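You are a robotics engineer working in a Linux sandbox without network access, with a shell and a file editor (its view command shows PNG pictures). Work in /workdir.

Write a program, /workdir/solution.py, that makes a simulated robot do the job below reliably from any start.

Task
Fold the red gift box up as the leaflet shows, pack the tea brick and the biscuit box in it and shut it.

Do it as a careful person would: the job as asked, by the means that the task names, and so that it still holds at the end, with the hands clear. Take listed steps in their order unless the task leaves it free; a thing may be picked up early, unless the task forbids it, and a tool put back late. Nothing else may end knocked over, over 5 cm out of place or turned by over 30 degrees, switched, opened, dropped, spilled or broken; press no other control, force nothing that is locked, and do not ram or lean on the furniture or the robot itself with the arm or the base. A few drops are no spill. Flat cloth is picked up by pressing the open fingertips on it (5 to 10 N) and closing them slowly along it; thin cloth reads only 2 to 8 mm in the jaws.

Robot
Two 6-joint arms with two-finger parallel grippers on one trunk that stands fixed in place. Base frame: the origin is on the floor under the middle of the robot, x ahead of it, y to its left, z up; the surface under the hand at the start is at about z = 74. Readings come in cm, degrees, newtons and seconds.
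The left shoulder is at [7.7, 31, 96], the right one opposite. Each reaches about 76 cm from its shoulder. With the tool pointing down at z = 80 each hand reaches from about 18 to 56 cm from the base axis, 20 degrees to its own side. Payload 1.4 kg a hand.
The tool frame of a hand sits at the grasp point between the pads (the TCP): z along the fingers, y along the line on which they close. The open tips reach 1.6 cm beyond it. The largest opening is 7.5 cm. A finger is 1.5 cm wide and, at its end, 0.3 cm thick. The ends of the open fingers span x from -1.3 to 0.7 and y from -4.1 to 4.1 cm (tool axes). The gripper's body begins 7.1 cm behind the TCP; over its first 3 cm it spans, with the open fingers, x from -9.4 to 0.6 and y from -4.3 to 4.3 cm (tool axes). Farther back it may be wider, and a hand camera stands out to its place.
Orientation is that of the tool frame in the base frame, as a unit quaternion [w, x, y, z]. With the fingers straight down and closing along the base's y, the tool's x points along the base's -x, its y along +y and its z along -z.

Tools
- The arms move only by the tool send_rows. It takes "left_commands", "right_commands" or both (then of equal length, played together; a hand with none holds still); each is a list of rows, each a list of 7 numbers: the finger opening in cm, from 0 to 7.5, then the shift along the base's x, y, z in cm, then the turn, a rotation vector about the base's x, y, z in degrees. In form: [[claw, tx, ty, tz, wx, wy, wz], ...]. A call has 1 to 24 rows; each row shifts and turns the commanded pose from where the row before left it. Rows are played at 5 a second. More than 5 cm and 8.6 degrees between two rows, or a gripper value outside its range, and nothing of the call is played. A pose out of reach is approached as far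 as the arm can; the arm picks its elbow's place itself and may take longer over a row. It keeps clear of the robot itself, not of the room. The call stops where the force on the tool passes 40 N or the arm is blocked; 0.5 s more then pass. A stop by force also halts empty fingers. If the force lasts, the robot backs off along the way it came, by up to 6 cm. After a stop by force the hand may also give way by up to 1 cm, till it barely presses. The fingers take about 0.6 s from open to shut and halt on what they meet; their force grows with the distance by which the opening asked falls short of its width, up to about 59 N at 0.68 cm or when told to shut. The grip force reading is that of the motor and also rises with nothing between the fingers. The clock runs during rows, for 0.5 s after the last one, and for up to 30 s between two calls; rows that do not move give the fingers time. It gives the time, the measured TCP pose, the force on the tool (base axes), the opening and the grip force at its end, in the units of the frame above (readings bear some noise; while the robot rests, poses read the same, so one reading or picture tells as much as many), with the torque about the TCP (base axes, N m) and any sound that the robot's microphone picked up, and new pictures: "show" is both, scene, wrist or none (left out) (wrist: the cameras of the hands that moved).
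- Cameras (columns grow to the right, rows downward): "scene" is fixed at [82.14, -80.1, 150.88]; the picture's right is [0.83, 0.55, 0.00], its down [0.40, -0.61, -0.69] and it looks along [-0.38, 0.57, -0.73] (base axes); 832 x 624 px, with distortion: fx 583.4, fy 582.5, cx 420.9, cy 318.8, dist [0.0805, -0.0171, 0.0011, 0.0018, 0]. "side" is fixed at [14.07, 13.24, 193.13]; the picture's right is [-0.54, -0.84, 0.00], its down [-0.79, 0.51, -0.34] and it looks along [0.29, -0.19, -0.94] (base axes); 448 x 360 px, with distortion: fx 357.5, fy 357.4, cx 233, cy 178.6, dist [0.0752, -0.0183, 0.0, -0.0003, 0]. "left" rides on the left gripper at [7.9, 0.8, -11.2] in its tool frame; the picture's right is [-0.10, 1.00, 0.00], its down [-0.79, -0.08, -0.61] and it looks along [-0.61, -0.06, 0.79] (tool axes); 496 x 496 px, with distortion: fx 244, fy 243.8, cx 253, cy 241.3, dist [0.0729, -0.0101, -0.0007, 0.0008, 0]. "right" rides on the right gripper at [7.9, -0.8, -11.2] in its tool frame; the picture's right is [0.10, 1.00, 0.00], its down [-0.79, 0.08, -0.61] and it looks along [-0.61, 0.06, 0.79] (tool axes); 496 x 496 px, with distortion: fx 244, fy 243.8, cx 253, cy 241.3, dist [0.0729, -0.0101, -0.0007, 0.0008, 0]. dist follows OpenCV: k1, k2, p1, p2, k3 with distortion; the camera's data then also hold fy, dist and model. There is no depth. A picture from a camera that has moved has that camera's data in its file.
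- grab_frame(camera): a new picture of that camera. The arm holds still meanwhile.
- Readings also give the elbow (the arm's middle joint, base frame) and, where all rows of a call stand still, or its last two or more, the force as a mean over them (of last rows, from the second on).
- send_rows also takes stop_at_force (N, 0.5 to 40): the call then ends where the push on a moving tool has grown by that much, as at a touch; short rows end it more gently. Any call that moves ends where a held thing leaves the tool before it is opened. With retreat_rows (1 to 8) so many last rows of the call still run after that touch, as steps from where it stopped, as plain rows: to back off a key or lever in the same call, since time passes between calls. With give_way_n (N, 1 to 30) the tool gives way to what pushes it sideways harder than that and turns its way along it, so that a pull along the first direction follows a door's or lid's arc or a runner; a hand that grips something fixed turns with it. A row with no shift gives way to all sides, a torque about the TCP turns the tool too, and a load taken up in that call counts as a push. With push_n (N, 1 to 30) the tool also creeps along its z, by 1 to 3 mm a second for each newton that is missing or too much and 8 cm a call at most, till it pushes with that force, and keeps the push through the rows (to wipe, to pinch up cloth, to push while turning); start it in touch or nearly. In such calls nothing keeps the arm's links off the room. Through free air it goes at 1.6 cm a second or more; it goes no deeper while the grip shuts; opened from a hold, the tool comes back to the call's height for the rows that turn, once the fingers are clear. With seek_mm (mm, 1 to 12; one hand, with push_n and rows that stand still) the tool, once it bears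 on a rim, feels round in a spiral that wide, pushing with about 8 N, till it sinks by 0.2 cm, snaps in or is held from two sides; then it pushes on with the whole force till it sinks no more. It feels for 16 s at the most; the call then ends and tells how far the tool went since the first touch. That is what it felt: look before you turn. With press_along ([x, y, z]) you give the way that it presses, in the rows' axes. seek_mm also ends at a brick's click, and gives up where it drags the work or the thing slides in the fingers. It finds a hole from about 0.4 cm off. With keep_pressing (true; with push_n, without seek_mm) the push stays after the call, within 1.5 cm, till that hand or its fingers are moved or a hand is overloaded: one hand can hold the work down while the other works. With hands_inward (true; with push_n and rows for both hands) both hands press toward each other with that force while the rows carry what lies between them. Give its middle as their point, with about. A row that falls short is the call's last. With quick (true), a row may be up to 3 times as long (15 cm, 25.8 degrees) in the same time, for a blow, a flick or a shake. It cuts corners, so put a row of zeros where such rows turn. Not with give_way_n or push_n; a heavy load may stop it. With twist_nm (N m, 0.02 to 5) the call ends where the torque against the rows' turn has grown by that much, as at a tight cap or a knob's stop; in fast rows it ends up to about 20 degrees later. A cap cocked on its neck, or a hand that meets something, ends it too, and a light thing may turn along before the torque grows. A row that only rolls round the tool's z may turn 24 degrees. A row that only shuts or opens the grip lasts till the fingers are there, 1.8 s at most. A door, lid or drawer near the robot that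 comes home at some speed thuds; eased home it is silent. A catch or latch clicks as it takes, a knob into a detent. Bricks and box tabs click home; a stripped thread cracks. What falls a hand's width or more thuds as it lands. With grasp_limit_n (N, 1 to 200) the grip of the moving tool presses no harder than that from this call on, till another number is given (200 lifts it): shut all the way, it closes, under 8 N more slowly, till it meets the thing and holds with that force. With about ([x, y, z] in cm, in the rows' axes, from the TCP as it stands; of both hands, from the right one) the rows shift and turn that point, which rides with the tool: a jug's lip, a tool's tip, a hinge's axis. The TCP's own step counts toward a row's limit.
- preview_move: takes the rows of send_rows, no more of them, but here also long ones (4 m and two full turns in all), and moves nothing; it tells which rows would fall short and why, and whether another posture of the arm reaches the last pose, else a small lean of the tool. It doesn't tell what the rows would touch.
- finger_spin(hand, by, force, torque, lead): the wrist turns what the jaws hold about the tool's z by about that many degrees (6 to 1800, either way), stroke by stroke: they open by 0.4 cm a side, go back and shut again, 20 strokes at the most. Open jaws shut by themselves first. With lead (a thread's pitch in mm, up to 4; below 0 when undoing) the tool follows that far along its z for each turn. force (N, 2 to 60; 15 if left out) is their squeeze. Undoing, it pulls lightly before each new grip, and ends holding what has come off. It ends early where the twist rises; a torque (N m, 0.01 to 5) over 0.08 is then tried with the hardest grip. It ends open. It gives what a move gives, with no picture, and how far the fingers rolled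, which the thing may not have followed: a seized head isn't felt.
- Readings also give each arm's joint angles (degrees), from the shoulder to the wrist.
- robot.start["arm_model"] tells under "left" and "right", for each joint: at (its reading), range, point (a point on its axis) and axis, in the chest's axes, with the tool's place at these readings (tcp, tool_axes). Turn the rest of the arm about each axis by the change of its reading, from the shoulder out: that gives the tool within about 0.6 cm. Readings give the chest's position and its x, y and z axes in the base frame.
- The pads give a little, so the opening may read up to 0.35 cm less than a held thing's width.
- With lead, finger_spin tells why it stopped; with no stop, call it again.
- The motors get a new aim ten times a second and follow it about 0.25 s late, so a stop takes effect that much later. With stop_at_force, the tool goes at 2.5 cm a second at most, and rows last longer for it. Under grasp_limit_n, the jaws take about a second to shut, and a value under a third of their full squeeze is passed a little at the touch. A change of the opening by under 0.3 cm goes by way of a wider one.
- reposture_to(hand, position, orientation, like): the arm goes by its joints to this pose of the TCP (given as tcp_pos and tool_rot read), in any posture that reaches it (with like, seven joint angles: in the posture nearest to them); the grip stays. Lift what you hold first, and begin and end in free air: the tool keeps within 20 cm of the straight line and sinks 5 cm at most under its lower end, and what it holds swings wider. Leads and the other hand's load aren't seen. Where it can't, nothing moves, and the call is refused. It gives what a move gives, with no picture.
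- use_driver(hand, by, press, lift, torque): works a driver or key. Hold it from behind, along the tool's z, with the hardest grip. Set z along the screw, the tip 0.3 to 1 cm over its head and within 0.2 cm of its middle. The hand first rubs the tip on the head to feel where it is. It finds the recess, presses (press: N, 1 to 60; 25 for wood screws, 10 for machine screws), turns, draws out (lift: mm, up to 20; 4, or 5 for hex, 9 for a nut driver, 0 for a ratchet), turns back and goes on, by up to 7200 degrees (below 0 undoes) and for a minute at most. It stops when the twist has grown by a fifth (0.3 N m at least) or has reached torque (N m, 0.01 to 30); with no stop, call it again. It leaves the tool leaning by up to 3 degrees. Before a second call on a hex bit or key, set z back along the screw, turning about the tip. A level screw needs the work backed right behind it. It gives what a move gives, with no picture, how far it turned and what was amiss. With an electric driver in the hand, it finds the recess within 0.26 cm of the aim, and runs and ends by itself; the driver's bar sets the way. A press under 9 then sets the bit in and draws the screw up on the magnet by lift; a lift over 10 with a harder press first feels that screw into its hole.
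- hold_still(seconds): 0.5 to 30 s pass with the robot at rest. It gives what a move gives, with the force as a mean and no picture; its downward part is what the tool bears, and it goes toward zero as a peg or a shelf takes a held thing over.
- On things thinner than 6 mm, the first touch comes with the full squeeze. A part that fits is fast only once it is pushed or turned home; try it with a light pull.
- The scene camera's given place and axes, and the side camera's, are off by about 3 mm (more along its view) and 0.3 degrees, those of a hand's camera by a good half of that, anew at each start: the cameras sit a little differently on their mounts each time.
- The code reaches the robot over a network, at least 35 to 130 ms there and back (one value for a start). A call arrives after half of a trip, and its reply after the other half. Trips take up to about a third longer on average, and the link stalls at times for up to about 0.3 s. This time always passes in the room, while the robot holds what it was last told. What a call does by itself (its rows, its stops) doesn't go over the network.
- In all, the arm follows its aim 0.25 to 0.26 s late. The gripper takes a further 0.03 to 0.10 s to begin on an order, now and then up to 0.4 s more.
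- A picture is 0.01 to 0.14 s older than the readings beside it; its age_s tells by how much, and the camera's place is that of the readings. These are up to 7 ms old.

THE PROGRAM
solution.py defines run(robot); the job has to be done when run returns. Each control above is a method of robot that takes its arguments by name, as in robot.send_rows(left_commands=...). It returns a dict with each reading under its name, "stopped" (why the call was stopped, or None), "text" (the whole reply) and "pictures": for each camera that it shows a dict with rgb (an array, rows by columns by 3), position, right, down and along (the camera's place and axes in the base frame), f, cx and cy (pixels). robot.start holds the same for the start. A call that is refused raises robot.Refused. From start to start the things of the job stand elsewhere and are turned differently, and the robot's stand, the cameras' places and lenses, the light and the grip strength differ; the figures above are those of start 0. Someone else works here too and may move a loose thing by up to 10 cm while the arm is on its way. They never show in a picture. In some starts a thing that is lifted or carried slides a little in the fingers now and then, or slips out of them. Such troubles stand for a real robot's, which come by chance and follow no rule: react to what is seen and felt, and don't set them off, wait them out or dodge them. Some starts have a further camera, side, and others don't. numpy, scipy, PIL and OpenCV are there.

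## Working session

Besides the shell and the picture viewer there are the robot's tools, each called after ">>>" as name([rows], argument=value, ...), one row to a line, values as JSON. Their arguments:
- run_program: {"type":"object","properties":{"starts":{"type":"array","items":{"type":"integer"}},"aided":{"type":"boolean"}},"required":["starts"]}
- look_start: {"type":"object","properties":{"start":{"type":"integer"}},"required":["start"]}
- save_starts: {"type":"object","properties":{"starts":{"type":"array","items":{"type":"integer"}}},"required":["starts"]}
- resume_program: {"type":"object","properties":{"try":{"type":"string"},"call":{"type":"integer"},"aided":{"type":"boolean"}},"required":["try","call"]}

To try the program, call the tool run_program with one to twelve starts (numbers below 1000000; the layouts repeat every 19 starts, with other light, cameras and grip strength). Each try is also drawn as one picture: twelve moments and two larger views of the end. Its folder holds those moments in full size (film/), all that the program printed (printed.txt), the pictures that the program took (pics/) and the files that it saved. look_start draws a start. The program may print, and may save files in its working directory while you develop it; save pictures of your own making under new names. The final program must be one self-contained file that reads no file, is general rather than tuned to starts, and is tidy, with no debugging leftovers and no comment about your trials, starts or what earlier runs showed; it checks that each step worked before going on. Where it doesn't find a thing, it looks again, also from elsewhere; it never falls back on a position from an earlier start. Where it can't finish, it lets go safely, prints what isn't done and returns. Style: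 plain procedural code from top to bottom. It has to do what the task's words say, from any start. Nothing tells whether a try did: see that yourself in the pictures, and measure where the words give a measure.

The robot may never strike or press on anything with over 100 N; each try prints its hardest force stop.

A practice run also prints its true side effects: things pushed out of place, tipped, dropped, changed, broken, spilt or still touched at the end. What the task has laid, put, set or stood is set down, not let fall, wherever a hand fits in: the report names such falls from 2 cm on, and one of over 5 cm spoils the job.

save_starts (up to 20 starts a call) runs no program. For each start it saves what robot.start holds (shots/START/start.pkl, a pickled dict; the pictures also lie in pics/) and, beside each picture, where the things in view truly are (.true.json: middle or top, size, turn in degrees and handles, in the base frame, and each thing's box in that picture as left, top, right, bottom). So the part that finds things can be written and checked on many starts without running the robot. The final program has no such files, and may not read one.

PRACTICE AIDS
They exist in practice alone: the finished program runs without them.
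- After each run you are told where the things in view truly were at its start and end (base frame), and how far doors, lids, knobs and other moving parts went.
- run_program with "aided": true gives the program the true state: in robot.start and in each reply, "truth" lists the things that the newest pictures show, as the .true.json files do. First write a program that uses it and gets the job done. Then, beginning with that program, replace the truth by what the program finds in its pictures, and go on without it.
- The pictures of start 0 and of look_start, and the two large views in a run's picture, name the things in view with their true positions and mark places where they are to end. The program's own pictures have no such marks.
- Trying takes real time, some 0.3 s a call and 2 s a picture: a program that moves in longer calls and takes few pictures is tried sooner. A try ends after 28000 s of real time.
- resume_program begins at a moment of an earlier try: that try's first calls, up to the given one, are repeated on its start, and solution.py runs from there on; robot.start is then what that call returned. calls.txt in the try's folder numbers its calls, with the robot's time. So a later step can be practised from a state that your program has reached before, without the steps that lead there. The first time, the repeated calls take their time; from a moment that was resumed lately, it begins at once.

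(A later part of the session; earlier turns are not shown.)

```bash
cd /workdir; cat dev/front.py
```

```text
# ---------------------------------------------------------------- looking round
LOOKOUTS = (((38, 32, 100), -30, 20), ((34, 40, 98), 5, 10), ((30, 38, 101), -15, 25), ((38, 34, 99), 35, 5))


def lookout(hand, number=0):
    (x, y, z), yaw, pitch = LOOKOUTS[number]
    return np.array([x, y * SIDE[hand], z], float), tool_axes(yaw * SIDE[hand], pitch), 0.0, NO_FORCE


def look_round(find, enough, what):
    """Look over the table from one place after another, till the thing is found."""
    views = []
    for number in range(len(LOOKOUTS)):
        views += views_of(swing(1, "both", **both(lambda h: lookout(h, number))))
        score, spot = find(views)
        dev("round " + what, score * 100, *spot)
        if score > enough - 0.04 * number:
            return spot, views
    raise Trouble("the %s is not to be seen" % what)


def locate_blank():
    spot, views = look_round(find_blank, 0.6, "blank")
    for i, spread in enumerate((2.0, 2.0, 4.0)):
        expect(PLACE_AT + i, spot[i], spread)
    fit_views([view for view in views if view["name"] not in HANDS])
    seen(fit_views(views))


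def blank_in_place(reply):
    """Fit the blank to new pictures. If it is not where it was, keep nothing of them."""
    views, kept = views_of(reply), (S["x"].copy(), S["cov"].copy())
    seen(fit_views(views))
    dev("shares", *(100 * view["found"] / max(view["shown"], 1) for view in views))
    if any(view["shown"] > 40 and view["found"] < 0.4 * view["shown"] for view in views):
        S["x"], S["cov"] = kept
        return False
    return True


def calibrate(hand):
    """Show the blank to a hand's camera in several postures, which tells how far the arm is from its readings."""
    s = SIDE[hand]
    for shift, (yaw, pitch, roll) in (((-4, 10, 20), (-40, 5, 0)), ((-8, 4, 12), (0, 10, -15)),
                                      ((0, 5, 10), (-100, 10, 15)), ((-4, 10, 20), (-50, 20, 10))):
        middle = np.r_[np.clip(place()[:2], (37, -6), (41, 6)), TABLE_Z]
        pose = middle + np.multiply(shift, (1, s, 1)), tool_axes(yaw * s, pitch, roll * s), 0.0
        if not blank_in_place(swing(1, "both", **{hand: pose})):
            locate_blank()
    swing(**{hand: lookout(hand)})


# ---------------------------------------------------------------- the goods
PARKING = {"tea brick": np.array([46.0, 47.5, 0.0]), "biscuit box": np.array([45.0, -43.0, 0.0])}
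PACK_PITCH = 30


def at_item(spot, z, pitch, gap):
    tool = tool_axes(spot[2], pitch)
    return np.array([*spot[:2], TABLE_Z + z]) - tool @ TIP, tool, gap, NO_FORCE


def trunk_room(pos, tool):
    """How far the gripper's body and its camera stay from the beam that carries the arms."""
    points = pos + np.array([[-9.4, -5, -7], [-9.4, 5, -7], [9.5, 0, -11], [0, -6.4, -7], [0, 6.4, -7]]) @ tool.T
    return np.min(np.maximum(points[:, 0] - 16, points[:, 2] - 84))


def best_grip(hand, spot):
    """Where the fingertips go and how they lean: square across the item's middle if the arm allows."""
    options = []
    for yaw in (spot[2] % 180, spot[2] % 180 - 180):
        for skew in (0, -12, 12, -24, 24):
            for pitch in (PACK_PITCH, 20, 40, 10):
                for short in (0.0, 1.5):
                    grip = np.r_[spot[:2] - short * rot_z(yaw)[:2, 0], yaw + skew]
                    low, high = (at_item(grip, z, pitch, 0)[:2] for z in (0.9, 7))
                    room = min(joint_room(joints_for(hand, *low)), joint_room(joints_for(hand, *high)))
                    cost = abs(skew) / 3 + abs(pitch - PACK_PITCH) / 5 + 2 * short + abs(yaw) / 60
                    options.append((min(room, 12) - cost - 100 * (min(room, trunk_room(*low)) < 3), grip, pitch))
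    score, grip, pitch = max(options, key=lambda option: option[0])
    if score < -50:
        raise Trouble("an item lies out of reach")
    return grip, pitch


def near_box(spot):
    """Whether a spot lies in or beside the box, once its walls stand."""
    return angles()["left outer"] > 45 and abs(to_box(np.r_[spot[:2], TABLE_Z])[1]) < 18


def spot_under(hand):
    pos, tool = hand_pose(hand)
    return np.r_[(pos + tool @ TIP)[:2], np.degrees(np.arctan2(-tool[0, 1], tool[1, 1]))]


def locate_item(name):
    S["spot"][name] = look_round(lambda views: find_item(views, name), 0.66, name)[0]


def hover_over(name):
    """Bring the open fingers over an item, and correct its place by the hand's camera."""
    hand = HANDLER[name]
    for _ in range(5):
        if name not in S["spot"]:
            locate_item(name)
        grip, pitch = best_grip(hand, S["spot"][name])
        views = views_of(swing(1, "wrist", **{hand: at_item(grip, 9 if near_box(grip) else 7, pitch, 7.5)}))
        score, spot = refine_item(views, name, S["spot"][name])
        change = spot - S["spot"].pop(name)
        item_seen(name, score, spot)
        if score > 0.5:
            S["spot"][name] = spot
            if np.linalg.norm(change[:2]) < 2.5 and abs(change[2]) < 20:
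                return best_grip(hand, spot)
    raise Trouble("the %s cannot be made out" % name)


def holding(name):
    return abs(S["reply"][HANDLER[name] + "_finger_gap"] - ITEMS[name][1] + 0.1) < 0.5


def pick_up(name):
    hand = HANDLER[name]
    grip, pitch = hover_over(name)
    move(8, **{hand: [at_item(grip, z, pitch, 7.5) for z in (5, 2.6)]})
    move(3, 1, **{hand: at_item(grip, 0.9, pitch, 7.5)})
    trace(hand)
    move(8, 3, **{hand: at_item(grip, 0.9, pitch, 0.0)})
    S["load"] = name
    move(8, **{hand: at_item(grip, 2.4, pitch, 0.0)})
    trace(hand)
    if not holding(name):
        raise Trouble("the fingers missed the %s" % name)
    return grip, pitch


def set_aside(name, grip, pitch):
    """Set the held item down at the side, clear of the folding."""
    hand, spot = HANDLER[name], PARKING[name]
    move(12, **{hand: [at_item(grip + f * (spot - grip), 2.4, pitch, 0.0) for f in (0.25, 0.5, 0.75, 1)]})
    move(4, 1, **{hand: at_item(spot, 0.8, pitch, 0.0)})
    if not holding(name):
        raise Trouble("the %s slipped" % name)
    S["load"], S["spot"][name] = None, spot.copy()
    move(8, 2, **{hand: at_item(spot, 0.8, pitch, 7.5)})
    move(12, **{hand: raised(hand, 7)})


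def park(name):
    set_aside(name, *pick_up(name))
    swing(**{HANDLER[name]: lookout(HANDLER[name])})


def handle(step, name):
    """Do something with an item; if it is missed or lost, let go, look for it and begin again."""
    hand = HANDLER[name]
    for _ in range(4):
        try:
            return step(name)
        except Trouble as trouble:
            print("%s: %s" % (name, trouble))
            S["spot"].pop(name, None)
            if S["load"]:
                S["load"], S["spot"][name] = None, spot_under(hand)
            move(8, 2, **{hand: raised(hand, 0, 7.5)})
            move(10, **{hand: raised_to(hand, 10)})
    raise Trouble("the %s cannot be handled" % name)


# ---------------------------------------------------------------- sliding the blank to the work place
ENDS = ((8.3, 14.97), (-8.3, 14.97), (0.0, 23.35))  # opposite edges: back ears, front ears, side flaps


def route():
    """Places on the way: first back from the leaflet's corner of the table, then across, then forward."""
    start = place().copy()
    outline = np.array([to_base((x, y, 0)) for name in NAMES for x, y in PANELS[name][3]])
    room = min(to_base((8.3, y, 0))[0] for y in (-16.2, 16.2)) - 27.5
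    back = start - [np.clip(min(outline[outline[:, 1] < 2, 0].max(initial=0) - 56, room), 0, 3.5), 0, 0]
    if np.linalg.norm((start - WORK_PLACE) / (1, 1, 3)) < 4:
        corners = [start, WORK_PLACE]
    else:
        corners = [start, back, np.r_[min(back[0], WORK_PLACE[0]), WORK_PLACE[1:]], WORK_PLACE]
    return [a + f * (b - a) for a, b in zip(corners, corners[1:]) if np.any(a != b)
            for f in stops(0, 1, 2.5 / np.linalg.norm((b - a) / (1, 1, 3)))]


def reach_along(places, ends):
    """Through how many of these places both hands can keep hold of these ends."""
    start, count = place().copy(), 0
    for where in [start] + places:
        set_place(where)
        if not all(reachable(h, pose, 5) and pose[0][0] > 27 for h, pose in over_ends(*ends).items()):
            break
        count += 1
    set_place(start)
    return count


def slide_blank(places, x, reach):
    """Squeeze the blank end to end and slide it over the table."""
    land_at_ends(x, reach)
    move(3, 1, **both(lambda h: [edge_way(h, x, reach, 0, 0, (inward, -6)) for inward in (3, 6)]))
    while places and edge_tip("left")[1] - edge_tip("right")[1] > 2 * reach - 2.2:
        paths = both(lambda h: [])
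        for where in places[:3]:
            before = both(lambda h: to_base((x, SIDE[h] * reach, 0)))
            set_place(where)
            for h in HANDS:
                step = to_box(before[h]) - (x, SIDE[h] * reach, 0)
                paths[h].append(edge_way(h, x, reach, 0, 0, (6, -4.5), drag=-2.5 * step / max(np.linalg.norm(step), 0.2)))
        move(5, **paths)
        dev("span", edge_tip("left")[1] - edge_tip("right")[1] - 2 * reach, edge_tip("left")[2], edge_tip("right")[2])
        places = places[3:]
    leave_ends(x, reach)


def at_work_place(cm, degrees):
    return np.linalg.norm(place()[:2] - WORK_PLACE[:2]) < cm and abs(place()[2] - WORK_PLACE[2]) < degrees


def bring_blank():
    for attempt in range(8):
        if at_work_place(0.6 + 0.12 * attempt, 1.5 + 0.3 * attempt):
            return
        ends = max(ENDS, key=lambda pair: reach_along(route(), pair))
        count = reach_along(route(), ends)
        dev("ends", *ends, count, len(route()))
        if count < 2:
            raise Trouble("the blank lies out of reach")
        loosen_place(0.1, 0.3)
        if blank_in_place(swing(1, "both", **over_ends(*ends))):
            slide_blank(route()[:count - 1 if count <= len(route()) else None], *ends)
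            if blank_in_place(S["reply"]):
                continue
        locate_blank()
    raise Trouble("the blank could not be brought to the work place")
```

```bash
cd /workdir; cat dev/mot.py; sed -n 1,200p dev/steps.py
```

```text
# ---------------------------------------------------------------- moving
STICK = np.array([0.24, 0.8, 0.6, 0.45, 0.5, 0.42])  # degrees by which friction holds each joint back
STIFF = np.array([70.0, 70.0, 80.0, 14.0, 14.0, 8.0])  # N m per radian of each joint's servo
TIP = np.array([0.0, 0.0, 1.75])  # end of the shut fingers in the tool frame
NO_FORCE = np.zeros(3)


class Trouble(Exception):
    pass


def to_base(point):
    """A point of the box frame (z from the table up) in the base frame."""
    return rot_z(place()[2]) @ np.asarray(point, float) + [place()[0], place()[1], TABLE_Z]


def to_box(point):
    return rot_z(place()[2]).T @ (point - [place()[0], place()[1], TABLE_Z])


def way(point, lean, gap=0.0, finger=0, force=NO_FORCE, at=(0, 0, 0)):
    """A waypoint in the box frame: the fingertips (or that of one finger) on a point, pushing with a force."""
    turn = rot_z(place()[2])
    tool = turn @ (lean if np.ndim(lean) == 2 else tool_axes(*lean))
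    return to_base(point) - tool @ (TIP + [0, finger * gap / 2, 0] + at), tool, gap, turn @ np.asarray(force, float)


def aimed(hand):
    return (*true_chain(hand, S["want"][hand], S["x"])[2:], S["gap"][hand], S["push"][hand])


def reachable(hand, pose, room=2.0):
    return joint_room(joints_for(hand, *pose[:2])) >= room


def joints_near(hand, pos, tool):
    """Joint readings for a pose. At a joint's limit the fingertips keep their place and the tool leans otherwise."""
    q = joints_for(hand, pos, tool)
    if joint_room(q) >= 2:
        return q

    def misses(joints):
        got_pos, got_tool = true_chain(hand, joints, S["x"])[2:]
        return np.r_[20 * (got_pos + got_tool @ TIP - pos - tool @ TIP), turn_between(tool, got_tool) / 2]

    best = least_squares(misses, np.clip(q, JOINT_LO + 2.1, JOINT_HI - 2.1), bounds=(JOINT_LO + 2, JOINT_HI - 2), xtol=1e-4)
    eased(hand, q, np.linalg.norm(best.fun) * 2)
    if np.linalg.norm(best.fun) > 9:
        raise Trouble("a pose lies out of the %s arm's reach" % hand)
    return best.x


def lead_for(hand, q, force):
    """Degrees by which the joints must be led for the fingertips to push with this force."""
    points, axes, pos, tool = arm_chain(hand, q)
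    return np.degrees(np.sum(axes * np.cross(pos + tool @ TIP - points, force), 1) / 100 / STIFF)


def rows_to(poses):
    """Rows for send_rows through lists of (position, axes, opening), and the entry that each row heads for."""
    rows, heads = {hand: [] for hand in poses}, []
    for k in range(len(next(iter(poses.values())))):
        steps = {}
        for hand, track in poses.items():
            old = track[k - 1] if k else S["aim"][hand]
            steps[hand] = np.r_[track[k][0] - old[0], turn_between(old[1], track[k][1])]
        parts = int(max(max(np.linalg.norm(v[:3]) / 4.8, np.linalg.norm(v[3:]) / 8.4) for v in steps.values())) + 1
        if len(heads) + parts > 24:
            break
        heads += [k] * parts
        for hand, v in steps.items():
            rows[hand] += [[float(poses[hand][k][2]), *(float(c) for c in v / parts)]] * parts
    return rows, heads


def check_reach(reply):
    """Note the hands whose rows were cut short; a little is borne, more ends the step."""
    for key in [key for key in reply if "out of reach" in key]:
        S["cut_short"].update(hand for hand in HANDS if hand in key)
        dev(key + reply[key])
        if any(float(cm) > 1 or float(turn) > 4 for cm, turn in re.findall(r"by ([\d.]+) cm and ([\d.]+) deg", reply[key])):
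            raise Trouble(key)


def regain_aim():
    """In free air, put the commanded pose of a hand that was cut short back where it is taken to be."""
    while S["cut_short"]:
        hand = S["cut_short"].pop()
        pos, tool = S["aim"][hand]
        S["reply"] = S["robot"].reposture_to(hand=hand, position=pos.tolist(), like=S["reply"][hand + "_joint angles"],
                                             orientation=np.roll(Rot.from_matrix(tool).as_quat(), 1).tolist())
        note(S["reply"], {})


def start_afresh():
    """After a move that did not run to its end, plan on from where the arms are."""
    for hand in HANDS:
        S["want"][hand], S["drag"][hand], S["push"][hand] = read_joints(S["reply"], hand), np.zeros(6), NO_FORCE


def play(tracks, show="none", **options):
    """Run lists of (joints, opening, force), one to a row, leading each joint by its friction and its load."""
    poses = {hand: [] for hand in tracks}
    for hand, track in tracks.items():
        S["extra"][hand] = NO_FORCE
        for q, gap, force in track:
            S["drag"][hand] = np.clip(S["drag"][hand] + (q - S["want"][hand]) / 0.1, -1, 1)
            led = np.clip(q + STICK * S["drag"][hand] + lead_for(hand, q, force), JOINT_LO + 0.5, JOINT_HI - 0.5)
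            poses[hand].append((*forward(hand, led), gap))
            S["want"][hand], S["gap"][hand], S["push"][hand] = q, gap, force
    while True:
        rows, heads = rows_to(poses)
        left = len(next(iter(poses.values()))) - heads[-1] - 1
        try:
            reply = S["reply"] = S["robot"].send_rows(show="none" if left else show, **options,
                                                      **{hand + "_commands": rows[hand] for hand in rows})
        except S["robot"].Refused as refusal:
            start_afresh()
            raise Trouble(str(refusal))
        why, done = reply["stopped"], heads[-1] + 1
        S["clicks"] += reply.get("heard", "").count("click")
        if not why:
            S["aim"].update({hand: track[done - 1][:2] for hand, track in poses.items()})
        elif "left the tool" in why and not S["load"]:
            row = re.search(r"row (\d+)", why)
            done = heads[min(int(row.group(1)), len(heads)) - 1] if row else 0
            for hand in HANDS:
                poses.setdefault(hand, [(*S["aim"][hand], S["gap"][hand])] * (heads[-1] + 1 + left))
                S["aim"][hand] = read_pose(reply, hand)
        else:
            S["aim"] = {hand: read_pose(reply, hand) for hand in HANDS}
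            start_afresh()
            note(reply, tracks)
            raise Trouble(why)
        note(reply, tracks)
        check_reach(reply)
        poses = {hand: track[done:] for hand, track in poses.items()}
        if not left and not why:
            return reply


def move(speed=12.0, rest=0, show="none", squeeze=None, **paths):
    """Take the hands through lists of waypoints, in straight lines and in step with each other."""
    paths = {hand: [aimed(hand)] + (path if isinstance(path, list) else [path]) for hand, path in paths.items()}
    tracks = {hand: [] for hand in paths}
    for k in range(1, max(len(path) for path in paths.values())):
        legs = {hand: (path[min(k - 1, len(path) - 1)], path[min(k, len(path) - 1)]) for hand, path in paths.items()}
        count = max(max(np.linalg.norm(b[0] - a[0]) * 5 / speed, np.linalg.norm(turn_between(a[1], b[1])) / min(6.0, speed),
                        abs(b[2] - a[2]) / 2.0, np.linalg.norm(b[3] - a[3]) / 6.0) for a, b in legs.values())
        count = max(1, int(np.ceil(count - 1e-6)))
        for hand, (a, b) in legs.items():
            turn = turn_between(a[1], b[1])
            for f in np.arange(1, count + 1) / count:
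                tool = turned(turn * f) @ a[1]
                tip = (a[0] + a[1] @ TIP) * (1 - f) + (b[0] + b[1] @ TIP) * f
                tracks[hand].append((joints_near(hand, tip - tool @ TIP, tool), a[2] + (b[2] - a[2]) * f, a[3] + (b[3] - a[3]) * f))
    for hand, track in tracks.items():
        track += [track[-1] if track else (S["want"][hand], S["gap"][hand], S["push"][hand])] * rest
    return play(tracks, show, **({"grasp_limit_n": squeeze} if squeeze else {}))


def swing(rest=0, show="none", **targets):
    """Take the hands to waypoints through free air, turning the joints evenly."""
    goal = {hand: joints_near(hand, *target[:2]) for hand, target in targets.items()}
    count = 1
    while True:
        tracks = {hand: [S["want"][hand] + (q - S["want"][hand]) * i / count for i in range(count + 1)]
                  for hand, q in goal.items()}
        poses = [[forward(hand, q) for q in track] for hand, track in tracks.items()]
        if all(np.linalg.norm(b[0] - a[0]) < 3.2 and np.linalg.norm(turn_between(a[1], b[1])) < 6.0
               for row in poses for a, b in zip(row, row[1:])):
            break
        count += 1
    return play({hand: [(q, targets[hand][2], NO_FORCE) for q in track[1:] + [track[-1]] * rest]
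                 for hand, track in tracks.items()}, show)


def tip_now(hand, finger=0, at=(0, 0, 0)):
    pos, tool = hand_pose(hand)
    return to_box(pos + tool @ (TIP + [0, finger * S["gap"][hand] / 2, 0] + at))


def tip_aimed(hand, finger=0, at=(0, 0, 0)):
    pos, tool = aimed(hand)[:2]
    return to_box(pos + tool @ (TIP + [0, finger * S["gap"][hand] / 2, 0] + at))


def missing_force(hand):
    """The further push (box frame) that would bring the fingertips to where they are aimed."""
    q = S["want"][hand]
    points, axes, pos, tool = arm_chain(hand, q)
    levers = np.cross(axes, pos + tool @ TIP - points)
    give = levers.T @ (levers / STIFF[:, None]) / 100
    return rot_z(-place()[2]) @ np.linalg.solve(give, rot_z(place()[2]) @ (tip_aimed(hand) - tip_now(hand)))


def nudge(hand, waypoint, speed=8.0, gain=0.7, most=12.0):
    """Go to a waypoint against an unknown load, with the push that was missing at the ones before."""
    extra = S["extra"][hand]
    move(speed, **{hand: (*waypoint[:3], waypoint[3] + extra)})
    trace(hand)
    S["extra"][hand] = extra + gain * rot_z(place()[2]) @ missing_force(hand)
    if np.linalg.norm(S["extra"][hand]) > most:
        raise Trouble("the %s hand is held back" % hand)


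def wait(seconds):
    S["reply"] = S["robot"].hold_still(seconds=seconds)
    note(S["reply"], {})

# ---------------------------------------------------------------- steps
WORK_PLACE = np.array([38.3, 11.0, 0.0])  # where both arms reach all round the box
PAD = (0.6, 0, 0)  # the corner of a fingertip that a forward lean sets on the table


def both(make):
    return {hand: make(hand) for hand in HANDS}


def other(hand):
    return HANDS[hand == "left"]


def set_place(value):
    S["x"][PLACE_AT:PLACE_AT + 3] = value


def guess(spread, **folds):
    for name, value in folds.items():
        expect(ANGLE_AT[name.replace("_", " ")], value, spread)


def stops(start, end, step):
    return np.linspace(start, end, int(abs(end - start) / step) + 2)[1:]


def turned_about(waypoint, point, turn, gap=None, force=NO_FORCE):
    """A waypoint carried round a point of the box frame."""
    frame = rot_z(place()[2])
    r, c = frame @ turn @ frame.T, to_base(point)
    return c + r @ (waypoint[0] - c), r @ waypoint[1], waypoint[2] if gap is None else gap, frame @ np.asarray(force, float)


def raised(hand, by, gap=None):
    pos, tool, old_gap, _ = aimed(hand)
    return pos + [0, 0, by], tool, old_gap if gap is None else gap, NO_FORCE


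def raised_to(hand, height):
    return raised(hand, max(0.0, height - tip_aimed(hand)[2]))


def raised_from(waypoint, by):
    return (waypoint[0] + [0, 0, by], *waypoint[1:])


def search_place(views):
    """Shift and turn the box till it covers the most red."""
    figures = range(PLACE_AT, PLACE_AT + 3)
    simplex = place() + np.vstack([np.zeros(3), np.diag([4.0, 4.0, 12.0])])
    set_place(minimize(lambda p: -cover(views, dict(zip(figures, p))), place(), method="Nelder-Mead",
                       options={"initial_simplex": simplex, "xatol": 0.3, "fatol": 5}).x)
    loosen_place(1.0, 3.0)


def look(*doubted):
    """Fit the box to the last pictures. A doubted panel may stand anywhere, not just where it is expected."""
    views = views_of(S["reply"])
    for name in doubted:
        index, expected = ANGLE_AT[name], angles()[name]
        covers = {angle: cover(views, {index: angle}) for angle in np.arange(expected, -10, -12)}
        best = max(covers, key=covers.get, default=expected)
        dev("doubt " + name, expected, *(c - covers[expected] for c in covers.values()))
        if best != expected and covers[best] > covers[expected] + 20:
            expect(index, best, 7)
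    before = S["x"].copy(), S["cov"].copy()
    share = fit_views(views)
    seen(share)
    if share < 0.4:
        nearby = S["x"], S["cov"]
        S["x"], S["cov"] = before
        search_place(views)
        farther = fit_views(views)
        seen(farther)
        if farther < share + 0.15:
            S["x"], S["cov"] = nearby
        if max(share, farther) < 0.15:
            raise Trouble("the box is not to be made out")


def edge_way(hand, x, crease, r, angle, force=(0, 0), out=0.0, z0=0.0, drag=NO_FORCE):
    """One fingertip at the end of a flap that stands at this angle; the force is inward and upward."""
    s = SIDE[hand]
    point = (x, s * (crease + r * np.cos(angle * RAD) + out), z0 + r * np.sin(angle * RAD))
    stretch = np.clip(np.linalg.norm(to_base(point)[:2] - (6, 30 * s)) - 48, 0, 15)
    follow = min(0.8 * angle, 3.05 * crease - 18)  # as far as the wrists stay apart
    tool = rot_x(s * follow) @ tool_axes(7 * s, 7 + 0.22 * angle + 2 * stretch, -9 * s)
    return way(point, tool, 3.4, int(s), np.array([0, -s * force[0], force[1]]) + drag, PAD)


def edge_tip(hand):
    return tip_now(hand, int(SIDE[hand]), PAD)


def over_ends(x, reach):
    return both(lambda h: edge_way(h, x, reach, 0, 0, out=1.2, z0=5))


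def land_at_ends(x, reach):
    """Set a fingertip of each hand on the table at opposite ends of the blank."""
    move(8, **both(lambda h: edge_way(h, x, reach, 0, 0, out=1.2, z0=1.0)))
    move(1.5, **both(lambda h: edge_way(h, x, reach, 0, 0, (0, -3), 1.2)))


def leave_ends(x, reach):
    move(8, **both(lambda h: edge_way(h, x, reach, 0, 0, out=2.5, z0=max(edge_tip(h)[2], 0.3))))
    move(12, 1, "both", **both(lambda h: raised(h, 8)))
    loosen_place(0.7, 2.5)


def pry(x, crease, r, lift, knee, angle, squeeze=9.0):
    """Squeeze the blank end to end and bend both flaps up by the friction on their ends."""
    def edge(hand, a, force):
        return edge_way(hand, x, crease, r, a, force, 0.0, z0[hand])

    def load(a):
        return squeeze, min(lift, 0.6 + a * lift / knee) / np.cos(a * RAD) - squeeze * np.tan(a * RAD)

    swing(**over_ends(x, crease + r))
    land_at_ends(x, crease + r)
    move(3, 1, **both(lambda h: [edge_way(h, x, crease, r, 0, (inward, -6)) for inward in (1, 2.5, 4, 5.5, 7, squeeze)]))
    z0 = both(lambda h: edge_tip(h)[2])
    asked, got = both(lambda h: 0.0), both(lambda h: 0.0)
    for _ in range(11):
        for h in HANDS:
            asked[h] += np.clip(0.9 * (angle + 3 - got[h]), 0, 8)
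        move(3, 1, **both(lambda h: edge(h, asked[h], load(got[h]))))
        got = both(lambda h: np.degrees(np.arcsin(np.clip((edge_tip(h)[2] - z0[h]) / r, 0, 1))))
        dev("pry", *got.values())
        slipped = edge_tip("left")[1] - edge_tip("right")[1] < sum(crease + r * np.cos(got[h] * RAD) for h in HANDS) - 3
        if slipped or min(got.values()) > angle - 2:
            break
    move(3, **both(lambda h: [edge(h, got[h] - 15, load(got[h] - 15)), edge(h, got[h] - 15, (0, 0))]))
    leave_ends(x, crease + r)


def press(hand, point, lean, force):
    """Hold the box down with shut fingertips."""
    swing(**{hand: way((*point, 8), lean)})
    move(8, **{hand: way((*point, 1.3), lean)})
    move(1.5, **{hand: way((*point, 0.5), lean, force=(0, 0, -3))})
    move(8, **{hand: way((*point, 0.5), lean, force=(0, 0, -force))})


def aside(hand, gap=0.0):
    return way((-3, 21 * SIDE[hand], 17), (-45 * SIDE[hand], 25, 0), gap)


def step_back(*doubted):
    """Lift both hands off, take them aside and see how the box stands."""
    move(14, **both(lambda h: [raised(h, 0), raised_to(h, 9.5)]))
    swing(1, "none" if S["cut_short"] else "both", **both(lambda h: aside(h, S["gap"][h])))
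    if S["cut_short"]:
        regain_aim()
        swing(1, "both", **both(lambda h: aside(h, S["gap"][h])))
    loosen_place(0.5, 1.5)
    look(*doubted)


def let_go():
    """Stop pushing and open fingers that may hold card."""
    S["load"] = None
    move(10, 2, **both(lambda h: [raised(h, 0), raised(h, 0, max(S["gap"][h], 3.0))]))


def pinched(hand, what, least=0.09):
    dev("pinch " + what, S["reply"][hand + "_finger_gap"] * 100)
    if S["reply"][hand + "_finger_gap"] < least and "DRY" not in globals():
        raise Trouble("the fingers missed the " + what)


def fold(step, hand, name, least):
    """Work a panel till it stays at this angle at least."""
    for S["tries"] in range(3):
        mark(step.__name__ + " " + hand)
        before = angles()[name]
        try:
            step(hand)
        except Trouble as trouble:
            print("%s: %s" % (name, trouble))
            guess(8, **{name: max(before, min(angles()[name] / 2, least - 5))})
            let_go()
        step_back(name)
        if angles()[name] >= least:
            return
    raise Trouble("the %s does not stay folded" % name)


def crease_back_ear(hand):
    """Fold a back ear flat onto the lying wall, so that it springs back to upright."""
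    s, name = SIDE[hand], hand + " back ear"

    def behind(angle, force=0.0):
        along, normal = rot_x(s * angle) @ [0, s, 0], rot_x(s * angle) @ [0, 0, 1]
        lean = (10 * s, 0, -s * np.interp(angle, (90, 170), (35, 15)))
        return way([9, 9.5 * s, 0.15] + 4.2 * along - 0.45 * normal, lean, force=force * normal)

    press(other(hand), (9, -3 * s), (-30 * s, 3, 17 * s), 18)
    swing(**{hand: way((9, 18 * s, 5), (10 * s, 0, -35 * s))})
```

```bash
cd /workdir; cat dev/k.py dev/find.py dev/dbg.py
```

```text
import re

import numpy as np
import cv2
from scipy.optimize import least_squares, minimize
from scipy.spatial.transform import Rotation as Rot

HANDS = ("left", "right")
SIDE = {"left": 1.0, "right": -1.0}
TABLE_Z = 74.0

# ---------------------------------------------------------------- arm kinematics
JOINT_LO = np.array([-148.0, -88.0, 17.0, -88.0, 2.0, -118.0])  # the elbow is kept short of straight
JOINT_HI = np.array([173.0, 118.0, 175.0, 88.0, 178.0, 118.0])
UPPER, FORE_X, FORE_Z, WRIST = 26.4, 24.5, 6.0, 7.4
TCP_FROM_WRIST = np.array([4.4, 0.0, 16.63])
DOWN = np.diag([-1.0, 1.0, -1.0])


def rot_x(a):
    c, s = np.cos(np.radians(a)), np.sin(np.radians(a))
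    return np.array([[1, 0, 0], [0, c, -s], [0, s, c]])


def rot_y(a):
    c, s = np.cos(np.radians(a)), np.sin(np.radians(a))
    return np.array([[c, 0, s], [0, 1, 0], [-s, 0, c]])


def rot_z(a):
    c, s = np.cos(np.radians(a)), np.sin(np.radians(a))
    return np.array([[c, -s, 0], [s, c, 0], [0, 0, 1]])


def arm_chain(hand, q):
    """Points on the six joint axes, the axes, and the tool's place and axes."""
    s = SIDE[hand]
    base = np.array([6.0, 30.0 * s, 96.0])
    r1 = rot_z(-s * q[0])
    shoulder = base + r1[:, 0] * 2.0
    r2 = r1 @ rot_y(q[1])
    elbow = shoulder + r2[:, 2] * UPPER
    r3 = r2 @ rot_y(q[2] - 90)
    pitch = elbow + r3 @ [FORE_X, 0, FORE_Z]
    r4 = r3 @ rot_y(q[3] - 90)
    wrist = pitch - r4[:, 2] * WRIST
    r5 = r4 @ rot_x(s * (q[4] - 90))
    tool = r5 @ rot_z(s * q[5]) @ DOWN
    points = np.array([base, shoulder, elbow, pitch, wrist, wrist])
    axes = np.array([[0, 0, -s], r1[:, 1], r1[:, 1], r1[:, 1], s * r4[:, 0], s * r5[:, 2]])
    return points, axes, wrist + tool @ TCP_FROM_WRIST, tool


def forward(hand, q):
    return arm_chain(hand, q)[2:]


def inverse(hand, pos, tool):
    """Elbow-up joint angles for a tool pose; the elbow straightens where it is too far."""
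    s = SIDE[hand]
    w = pos - tool @ TCP_FROM_WRIST - [6.0, 30.0 * s, 96.0]
    swing = np.degrees(np.arctan2(w[1], w[0]))
    m = rot_z(-swing) @ tool @ DOWN
    lean = np.degrees(np.arctan2(m[0, 2], m[2, 2]))
    yaw = -np.degrees(np.arcsin(np.clip(m[1, 2], -1, 1)))
    roll = np.degrees(np.arctan2(m[1, 0], m[1, 1]))
    x = np.hypot(w[0], w[1]) - 2.0 + WRIST * np.sin(np.radians(lean))
    z = w[2] + WRIST * np.cos(np.radians(lean))
    fore, d = np.hypot(FORE_X, FORE_Z), np.hypot(x, z)
    bend = np.degrees(np.arccos(np.clip((d * d - UPPER ** 2 - fore ** 2) / (2 * UPPER * fore), -1, 1)))
    lift = np.degrees(np.arctan2(x, z) - np.arctan2(fore * np.sin(np.radians(bend)), UPPER + fore * np.cos(np.radians(bend))))
    elbow = bend + np.degrees(np.arctan2(FORE_Z, FORE_X))
    return np.array([-s * swing, lift, elbow, lean + 180 - lift - elbow, 90 + s * yaw, s * roll])


def joint_room(q):
    """Degrees left to the nearest joint limit."""
    return min(np.min(q - JOINT_LO), np.min(JOINT_HI - q))


def read_joints(reply, hand):
    return np.delete(np.array(reply[hand + "_joint angles"], float), 2)


def read_pose(reply, hand):
    w, x, y, z = reply[hand + "_tool_rot"]
    return np.array(reply[hand + "_tcp_pos"], float), Rot.from_quat([x, y, z, w]).as_matrix()


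def tool_axes(yaw, pitch=0.0, roll=0.0):
    """Fingers down, turned by yaw; pitch leans the tips toward the yaw direction, roll to its left."""
    return rot_z(yaw) @ rot_y(-pitch) @ rot_x(roll) @ DOWN


def turn_between(a, b):
    return Rot.from_matrix(b @ a.T).as_rotvec(degrees=True)

# ---------------------------------------------------------------- finding things on the table
ITEMS = {"tea brick": np.array([9.0, 5.2, 2.0]), "biscuit box": np.array([10.5, 4.8, 1.9])}
HANDLER = {"tea brick": "left", "biscuit box": "right"}
CELL = 0.5
MAP_X, MAP_Y = np.meshgrid(np.arange(10, 90, CELL), np.arange(-62, 62, CELL), indexing="ij")
CORNERS = np.array([[x, y, z] for x in (-0.5, 0.5) for y in (-0.5, 0.5) for z in (-0.5, 0.5)])


def camera_of(view):
    return view["k"], *view_pose(view, S["x"], np.zeros(6))[:2]


def from_above(view, image, height):
    """An image laid out on the map of the table; zero where the camera does not look."""
    uv, depth = to_pixels(*camera_of(view), np.stack([MAP_X, MAP_Y, np.full_like(MAP_X, TABLE_Z + height)], -1))
    return sample(image, np.clip(uv, -50, 5000)) * (depth > 3)


def wood_colour(view):
    table = (MAP_X > 27) & (MAP_X < 75) & (np.abs(MAP_Y) < 52)
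    colours = np.stack([from_above(view, view[key], 0)[table] for key in ("red", "warm", "light")], 1)
    colours = colours[(colours[:, 0] < min(view["level"] - 0.04, 0.33)) & (colours[:, 2] > 40)]
    if len(colours) < 60:
        return np.array([0.13, 0.2, 100])
    return np.median(colours[colours[:, 1] > np.percentile(colours[:, 1], 80) - 0.07], 0)


def evidence(view, name):
    """For each pixel: 1 where it has the thing's colour, -1 where it has not, 0 where the robot may hide it."""
    if name in view:
        return view[name]
    red, warm = view["red"] - view["wood"][0], view["warm"] - view["wood"][1]
    pale, green = -(red + warm) / 0.12, 0.6 * warm - red
    if name == "tea brick":
        value = (pale - 0.5) / 0.25 - 9 * (np.abs(red - warm) > 0.07)
    elif name == "biscuit box":
        value = (green - 0.105) / 0.04
    else:
        value = (view["red"] - view["level"]) / 0.05
    hidden = (pale > (0.9 if name == "box" else 1.6)) | (view["light"] < np.where(pale > 0.25, 0.5 * view["wood"][2], 14))
    hidden &= (green < 0.105) & (view["red"] < view["level"])
    view[name] = (np.clip(value, -1, 1) * ~hidden).astype(np.float32)
    return view[name]


def best_match(views, name, height, outlines, yaws, region):
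    """The place where flat outlines agree best with the views, and the share of them that is seen there."""
    maps = np.array([from_above(view, evidence(view, name), height) for view in views])
    weights = np.array([0.6 if view["name"] in HANDS else 1.0 for view in views])[:, None, None]
    merged = np.sum(maps * weights, 0) / np.maximum(np.sum(np.abs(maps) * weights, 0), 0.6)
    half = int(max(np.abs(outline).max() for outline in outlines) * 1.2 / CELL) + 6
    best = (-np.inf, None)
    for yaw in yaws:
        inside = np.zeros((2 * half + 1, 2 * half + 1), np.uint8)
        for outline in outlines:
            cells = np.asarray(outline) @ rot_z(yaw)[:2, :2].T / CELL + half
            cv2.fillPoly(inside, [np.round(cells[:, ::-1] * 8).astype(np.int32)], 1, cv2.LINE_8, 3)
        ring = cv2.dilate(inside, np.ones((11, 11), np.uint8)) - cv2.dilate(inside, np.ones((3, 3), np.uint8))
        kernel = (inside / inside.sum() - ring / ring.sum()) / 2
        score = cv2.filter2D(merged.astype(np.float32), -1, kernel.astype(np.float32), borderType=cv2.BORDER_CONSTANT) * region
        at = np.unravel_index(np.argmax(score), score.shape)
        if score[at] > best[0]:
            best = (score[at], np.array([MAP_X[at], MAP_Y[at], yaw]))
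    return best


def find_blank(views):
    return best_match(views, "box", CARD, [PANELS[name][3] for name in NAMES], np.arange(-88, 89, 4), MAP_X < 65)


def find_item(views, name):
    size, near = ITEMS[name], np.hypot(MAP_X - 6, MAP_Y - 30 * SIDE[HANDLER[name]]) < 76
    return best_match(views, name, 0.7 * size[2], [CORNERS[[0, 2, 6, 4], :2] * size[:2]], np.arange(-90, 90, 10), near)


def outline_score(camera, image, corners, band):
    """How well a brick with these corners fills its outline in a picture, and nothing outside it."""
    uv, depth = to_pixels(*camera, corners)
    hull = cv2.convexHull(uv.astype(np.float32))[:, 0]
    sides = np.roll(hull, -1, 0) - hull
    lengths = np.linalg.norm(sides, axis=1) + 1e-6
    outward = np.c_[sides[:, 1], -sides[:, 0]] / lengths[:, None]
    outward *= np.sign(np.sum(outward * (hull - hull.mean(0))))
    reach = np.array([-1, -0.6, -0.2, 0.2, 0.6, 1]) * max(band * camera[0][0, 0] / depth.mean(), 2.0)
    points = hull[:, None, None] + sides[:, None, None] * np.linspace(0.04, 0.96, 16)[:, None, None]
    points = points + outward[:, None, None] * reach[:, None]
    values = sample(image, np.clip(points, -50, 5000).reshape(-1, 6, 2)).reshape(len(hull), -1, 6)
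    return float(lengths @ np.mean(values * -np.sign(reach), (1, 2)) / lengths.sum())


def fit_item(views, name, pose_of, units):
    """Adjust the figures of which pose_of makes an item's middle and axes. Returns them and their score."""
    pictures = [(camera_of(view), evidence(view, name)) for view in views]

    def misfit(figures, band):
        middle, axes = pose_of(figures * units)
        corners = middle + (CORNERS * ITEMS[name]) @ axes.T
        return 0.002 * figures @ figures - np.mean([outline_score(*picture, corners, band) for picture in pictures])

    figures = np.zeros(len(units))
    for band in (1.8, 0.8, 0.35):
        simplex = figures + np.vstack([np.zeros(len(units)), np.eye(len(units))]) * band / 2
        result = minimize(misfit, figures, (band,), "Nelder-Mead", options={"initial_simplex": simplex, "xatol": 0.02, "fatol": 0.002})
        figures = result.x
    return figures * units, -result.fun


def refine_item(views, name, spot):
    def lying(change):
        return np.r_[spot[:2] + change[:2], TABLE_Z + ITEMS[name][2] / 2], rot_z(spot[2] + change[2])

    change, score = fit_item(views, name, lying, np.array([1.0, 1.0, 10.0]))
    return score, spot + change


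def cover(views, changes):
    """The red that the box would cover with these figures of the state changed, less the rest that it would cover."""
    x = S["x"].copy()
    x[list(changes)] = list(changes.values())
    frames, total = panel_frames(x[PLACE_AT:PLACE_AT + 3], angles(x)), 0.0
    for view in views:
        k, pos, axes = camera_of(view)
        pixel = np.linalg.norm(frames["floor"][1] - pos) / k[0, 0]
        total += cv2.mean(evidence(view, "box") * box_mask(view, pos, axes, frames))[0] / 255 * view["red"].size * pixel ** 2
    return total

import pickle, time
np.set_printoptions(suppress=True, precision=2, linewidth=200)
LOG = []
SHORT = {"front wall": "F", "back wall": "B", "lid": "lid", "tuck flap": "tuck", "left front ear": "LFe", "left back ear": "LBe",
         "right front ear": "RFe", "right back ear": "RBe", "left outer wall": "Lo", "left wall top": "Lt", "left inner wall": "Li",
         "right outer wall": "Ro", "right wall top": "Rt", "right inner wall": "Ri", "left lid wing": "Lw", "right lid wing": "Rw"}
def truth(reply=None):
    return {t["name"].replace("red gift box ", ""): t for t in (reply or S["reply"]).get("truth", [])}
def tstr(reply=None):
    T = truth(reply); b = T.get("red gift box"); out = ""
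    if b: out = "box %s %.0f t%s" % (b["centre"], b["yaw"] + 90, b.get("tilt"))
    return out + " " + " ".join("%s=%.0f" % (SHORT[k], T[k]["now"]) for k in SHORT if k in T and abs(T[k]["now"]) > 1)
def note(reply, tracks):
    LOG.append(dict(t=reply["time_s"], shown=bool(reply.get("pictures")), want={h: S["want"][h].copy() for h in HANDS}, drag={h: S["drag"][h].copy() for h in HANDS},
                    aim=dict(S["aim"]), push=dict(S["push"]), gap=dict(S["gap"]), x=S["x"].copy(), cov=S["cov"].copy(), r={**reply, "pictures": {}, "text": ""}))
    for k in reply:
        if any(w in k for w in ("leant", "sound", "heard", "click")): print("   !", k, reply[k])
def say(tag, *hands):
    r = S["reply"]
    print("#%d %s" % (len(LOG), tag), " ".join("%s %s d%s F%s" % (h[0].upper(), tip_now(h), tip_now(h) - tip_aimed(h), np.round(r.get(h + "_mean force", r[h + "_ft_force"]), 0)) for h in hands), tstr())
def dump():
    pickle.dump(LOG, open("log.pkl", "wb"))
def resume(run, call):
    L = pickle.load(open("/workdir/runs/%s/log.pkl" % run, "rb"))
    e = [l for l in L if abs(l["t"] - S["reply"]["time_s"]) < 0.3][-1] if call is None else L[call - 1]
    for k in ("want", "drag", "aim", "push", "gap", "x", "cov"): S[k] = e[k]
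    LOG.extend({**l, "r": {**l["r"], "pictures": {}, "text": ""}} for l in L[:call])
import builtins
OUT = open("log.txt", "w") if "DRY" not in globals() and __name__ not in ("sol", "__main__") else None
def print(*a, **k):
    builtins.print(*a, **k, file=OUT, flush=True)
    if OUT and str(a[0]).startswith(("Stopped", "The box")): builtins.print("#%d" % len(LOG), *a)
run_job = globals().get("run")
def run(robot):
    try:
        if "main" in globals():
            begin(robot); main()
        else:
            run_job(robot)
    except Trouble as e:
        print("TROUBLE", e); builtins.print("TROUBLE #%d" % len(LOG), e)
    finally:
        dump()
def calibrate_dev():
    b = truth()["red gift box"]
    S["x"][PLACE_AT:PLACE_AT + 3] = [*b["centre"][:2], b["yaw"] + 90]
    fit_views([v for v in views_of(S["reply"]) if v["name"] not in HANDS])
    c = np.array([place()[0], place()[1], TABLE_Z])
    for h in HANDS:
        s = SIDE[h]
        for d, o in (((-4, 10, 20), (-40, 5, 0)), ((-8, 4, 12), (0, 10, -15)), ((0, 5, 10), (-100, 10, 15)), ((-4, 10, 20), (-50, 20, 10))):
            swing(rest=1, show="wrist", **{h: (c + np.array(d) * [1, s, 1], tool_axes(o[0] * s, o[1], o[2] * s), 0.0)})
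            print(h, "%.2f" % fit_views(views_of(S["reply"])), place(), end="; ")
        swing(**{h: (np.array([30, 30 * s, 96.0]), tool_axes(-30 * s, 10), 0.0)})
    print("\n", S["x"][:18], "\n", S["x"][18:36])
def sync_place(off):
    b = truth()["red gift box"]
    S["x"][PLACE_AT:PLACE_AT + 2] = np.array(b["centre"][:2]) + off
def place_offset():
    return place()[:2] - np.array(truth()["red gift box"]["centre"][:2])
def fine():
    return ' '.join('%s=%.1f' % (SHORT[k], t['now']) for k, t in truth().items() if k in SHORT and abs(t['now']) > .15)
def rep(tag, h, finger=0):
    r = S["reply"]; b = truth().get("red gift box")
    print("#%d" % len(LOG), tag, tip_now(h, finger), "d", tip_now(h, finger) - tip_aimed(h, finger), "F", np.round(rot_z(-place()[2]) @ r[h + "_ft_force"], 0), fine(), b and (b["centre"], b["yaw"] + 90))
def seen(share):
    if LOG: LOG[-1].update(x=S["x"].copy(), cov=S["cov"].copy())
    T = truth(); a = angles(); b = T.get("red gift box")
    full = {"front": "front wall", "back": "back wall", "lid": "lid", "tuck": "tuck flap"}
    for h in HANDS:
        full.update({h + " " + k: h + " " + v for k, v in (("front ear", "front ear"), ("back ear", "back ear"), ("outer", "outer wall"), ("top", "wall top"), ("inner", "inner wall"), ("wing", "lid wing"))})
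    out = ["%s %.0f/%s" % (SHORT[full[n]], a[n], "%.0f" % T[full[n]]["now"] if full[n] in T else "?") for n in a
           if abs(a[n]) > 2.5 or (full[n] in T and abs(T[full[n]]["now"]) > 2.5)]
    print("#%d look %.2f" % (len(LOG), share), np.round(place(), 1), b and (b["centre"][:2], b["yaw"] + 90, b.get("tilt")), " ".join(out))
def first(run, call):
    if "DRY" in globals():
        L = pickle.load(open("/workdir/runs/%s/log.pkl" % run, "rb")); S["reply"] = L[call - 1]["r"]
    resume(run, call)
    if not all(np.linalg.norm(read_pose(LOG[-1]["r"], h)[0] - read_pose(S["reply"], h)[0]) < 0.5 for h in HANDS): print("DIVERGED", LOG[-1]["t"], S["reply"]["time_s"])
QUIET = [False]
def trace(h):
    if not QUIET[0]: print(" #%d %s" % (len(LOG), h[0]), np.round(tip_aimed(h), 1), np.round(tip_now(h) - tip_aimed(h), 1), np.round(rot_z(-place()[2]) @ S["push"][h]), "F", np.round(rot_z(-place()[2]) @ S["reply"][h + "_ft_force"]), "g%.2f" % S["reply"][h + "_finger_gap"], " ".join("%s=%.0f" % (SHORT[k], t["now"]) for k, t in truth().items() if k in SHORT and (not WATCH or SHORT[k] in WATCH) and abs(t["now"]) > 1))
WATCH = []
def dev(tag, *v):
    if not QUIET[0] or tag != "pry": print("  ", tag, *np.round(v, 1), " ".join("%s=%.0f" % (SHORT[k], t["now"]) for k, t in truth().items() if k in SHORT and (not WATCH or SHORT[k] in WATCH) and abs(t["now"]) > 1), (truth().get("red gift box") or {}).get("tilt") or "")
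def item_seen(name, score, spot):
    t = truth().get(name)
    print("#%d %s %.2f" % (len(LOG), name, score), np.round(spot, 1), t and np.round([*(spot[:2] - t["centre"][:2]), (spot[2] - t["yaw"] + 90) % 180 - 90], 1))
def item_at(name):
    t = truth().get(name)
    print(name, t and (to_box(np.array(t["centre"])), t["yaw"], t.get("tilt")))
def mark(tag):
    print("==", tag, "#%d t=%.0f" % (len(LOG), S["reply"]["time_s"]))
EASED = {}
def eased(hand, q, err):
    import sys
    f = sys._getframe(3)
    while f.f_code.co_name in ("move", "swing", "nudge") or f.f_code.co_name.startswith("<"): f = f.f_back
    key = (f.f_code.co_name, f.f_lineno, hand)
    if err > EASED.get(key, (0.5,))[0] + 1: print("   eased", *key, np.round(q), round(err, 1))
    EASED[key] = max(EASED.get(key, (0,)), (round(err, 1), tuple(int(v) for v in q)))
```

```bash
cd /workdir; cat runs/065_start67/log.txt | head -80; cat /tmp/s1.py; cat /tmp/u4.py
```

```text
   round blank 72.1 31.5 -1.0 28.0  
#1 look 0.98 [30.9 -0.5 25.8] ([30.7, 0.0], 26.0, 0) 
#2 look 0.88 [30.8 -0.4 25.7] ([30.7, 0.0], 26.0, 0) 
   shares 83.1 95.1  
#3 look 0.90 [30.8 -0.4 25.7] ([30.7, 0.0], 26.0, 0) 
   shares 83.3 99.5  
#4 look 0.86 [30.8 -0.4 25.7] ([30.7, 0.0], 26.0, 0) 
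   shares 82.6 94.4  
#5 look 0.90 [30.8 -0.4 25.7] ([30.7, 0.0], 26.0, 0) 
   shares 84.0 97.9  
#7 look 0.89 [30.8 -0.4 25.7] ([30.7, 0.0], 26.0, 0) 
   shares 95.2 83.4  
#8 look 0.97 [30.8 -0.4 25.7] ([30.7, 0.0], 26.0, 0) 
   shares 94.9 98.9  
#9 look 0.90 [30.8 -0.4 25.7] ([30.7, 0.0], 26.0, 0) 
   shares 93.7 84.7  
#10 look 0.96 [30.8 -0.4 25.7] ([30.7, 0.0], 26.0, 0) 
   shares 95.2 96.9  
   round tea brick 92.0 59.0 24.0 0.0  
#13 tea brick 0.92 [58.8 24.3 -6.1] [ 0.  -0.1 -0.1]
 #15 l [35.9 10.1  0.9] [-0.2 -0.1 -0. ] [0. 0. 0.] F [-0. -0.  2.] g7.45 
 #17 l [35.9 10.1  2.4] [-0.8  0.3 -1.1] [0. 0. 0.] F [-0. -1. -4.] g5.11 
   round biscuit box 96.8 47.0 -34.0 -50.0  
#24 biscuit box 0.87 [ 46.7 -34.3 -46.6] [-0.  -0.8 -0.6]
 #26 r [ -0.4 -37.4   0.9] [-0.2  0.2 -0.2] [0. 0. 0.] F [0. 1. 2.] g7.50 
 #28 r [ -0.4 -37.4   2.4] [-0.3  0.3 -0.3] [0. 0. 0.] F [-0.  0. -3.] g4.58 
== pry inner #33 t=76
   ends 8.3 15.0 12.0 11.0  
#34 look 0.90 [30.8 -0.4 25.6] ([30.7, 0.0], 26.0, 0) 
   shares 87.9 97.3 87.0  
   span -4.6 0.2 -0.0  
#40 look 0.90 [28.3  3.9 25.3] ([28.3, 4.3], 25.0, 0) 
   shares 83.8 97.6 97.1  
   ends 8.3 15.0 11.0 10.0  
#41 look 0.86 [28.3  3.9 25.3] ([28.3, 4.3], 25.0, 0) 
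   shares 81.4 95.7 87.0  
   span -4.2 0.1 -0.0  
#47 look 0.06 [27.5  8.2 11.7] ([25.7, 8.1], 24.0, 0) 
   shares 6.6 5.0 4.3  
   round blank 77.7 26.0 7.5 24.0  
#48 look 0.96 [25.8  7.7 23.9] ([25.7, 8.1], 24.0, 0) 
   ends 8.3 15.0 11.0 10.0  
#49 look 0.82 [25.7  7.7 23.9] ([25.7, 8.1], 24.0, 0) 
   shares 77.2 92.2 84.3  
   left hand out of reach, approached as far as the arm canrow 4 (row 4: the arm would meet the robot's body; short by 0.4 cm and 0.0 degrees)  
   span -4.2 0.6 -0.0  
#55 look 0.08 [24.6  9.7 11.9] ([24.0, 9.7], 20.0, 0) 
   shares 4.6 14.9 10.2  
   round blank 74.8 24.0 9.0 20.0  
#56 look 0.95 [24.   9.3 20. ] ([24.0, 9.7], 20.0, 0) 
   ends 8.3 15.0 10.0 9.0  
#57 look 0.82 [24.   9.3 20.1] ([24.0, 9.7], 20.0, 0) 
   shares 74.5 93.1 86.6  
   left hand out of reach, approached as far as the arm canrow 3 (row 3: the arm would meet the robot's body; short by 0.3 cm and 0.0 degrees)  
#62 look 0.84 [23.3 10.6 20.7] ([23.3, 11.0], 21.0, 0) 
   shares 75.1 96.6 90.6  
   ends 8.3 15.0 0.0 9.0  
Stopped: the blank lies out of reach. Not done: laying out the blank, folding the walls and ears, rolling the side walls, packing the goods, shutting the lid.
exec(open('/workdir/dev/L.py').read())
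run,a,b=sys.argv[1],int(sys.argv[2]),int(sys.argv[3])
start_state(int(run.split('start')[1])); L=getlog(run)
for i in range(a,b+1):
    setstate(L[i-1]); T=truth(); bx=T.get('red gift box'); r=S['reply']
    out=[]
    for h in HANDS:
        s=int(SIDE[h]); now=to_base(tip_now(h,s,PAD)); aim=to_base(tip_aimed(h,s,PAD))
        rel=rot_z(-(bx['yaw']+90))@(now-[*bx['centre'][:2],74]) if bx else None
        out.append('%s %s d%s rel%s F%s'%(h[0],np.round(now-[0,0,74],1),np.round(now-aim,1),np.round(rel,1) if bx else '',np.round(r[h+'_ft_force'])))
    print(i,*out,bx and (*bx['centre'][:2],bx['yaw']+90),r['stopped'])
exec(open('/workdir/dev/L.py').read())
def through_opening(views, name):
    for view in views:
        rim = np.array([to_base((x, y, 6.6)) for x, y in CORNERS[[0, 2, 6, 4], :2] * (11.2, 17.8)])
        uv = np.clip(to_pixels(*camera_of(view), rim)[0], -2000, 2000)
        view[name] = evidence(view, name) * cv2.fillConvexPoly(np.zeros_like(view["red"]), np.round(uv).astype(np.int32), 1.0)
import glob
for d in sorted(glob.glob('runs/06[35]_start*')):
    run=d.split('/')[1]; L=getlog(run); txt=logtext(run); start_state(int(run.split('start')[1])); M=picture_map(L,run)
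    for m in re.finditer(r'#(\d+) look.*\n(tea brick|biscuit box) \(array\(\[ *(\S+) *, *(\S+) *,',txt):
        c,name=int(m.group(1)),m.group(2); V=[v for v in with_pics(L,run,c,M) if v['name'] in HANDS]
        b=truth()['red gift box']; t=truth().get(name)
        if not t: continue
        rel=rot_z(-(b['yaw']+90))@(np.array(t['centre'])-[*b['centre'][:2],74])
        through_opening(V,name); out=[]
        for W in ([v for v in V if v['name']==HANDLER[name]],V):
            sc,sp=refine_item(W,name,np.r_[to_base((0.6,PACKED[name][1],0))[:2],place()[2]])
            out.append('%.2f %s'%(sc,np.round(to_box(np.r_[sp[:2],74])[:2]-rel[:2],1)))
        print(run[4:],name[:3],np.round(rel[:2],1),*out,end=' | ' if name[0]=='t' else '\n')
```

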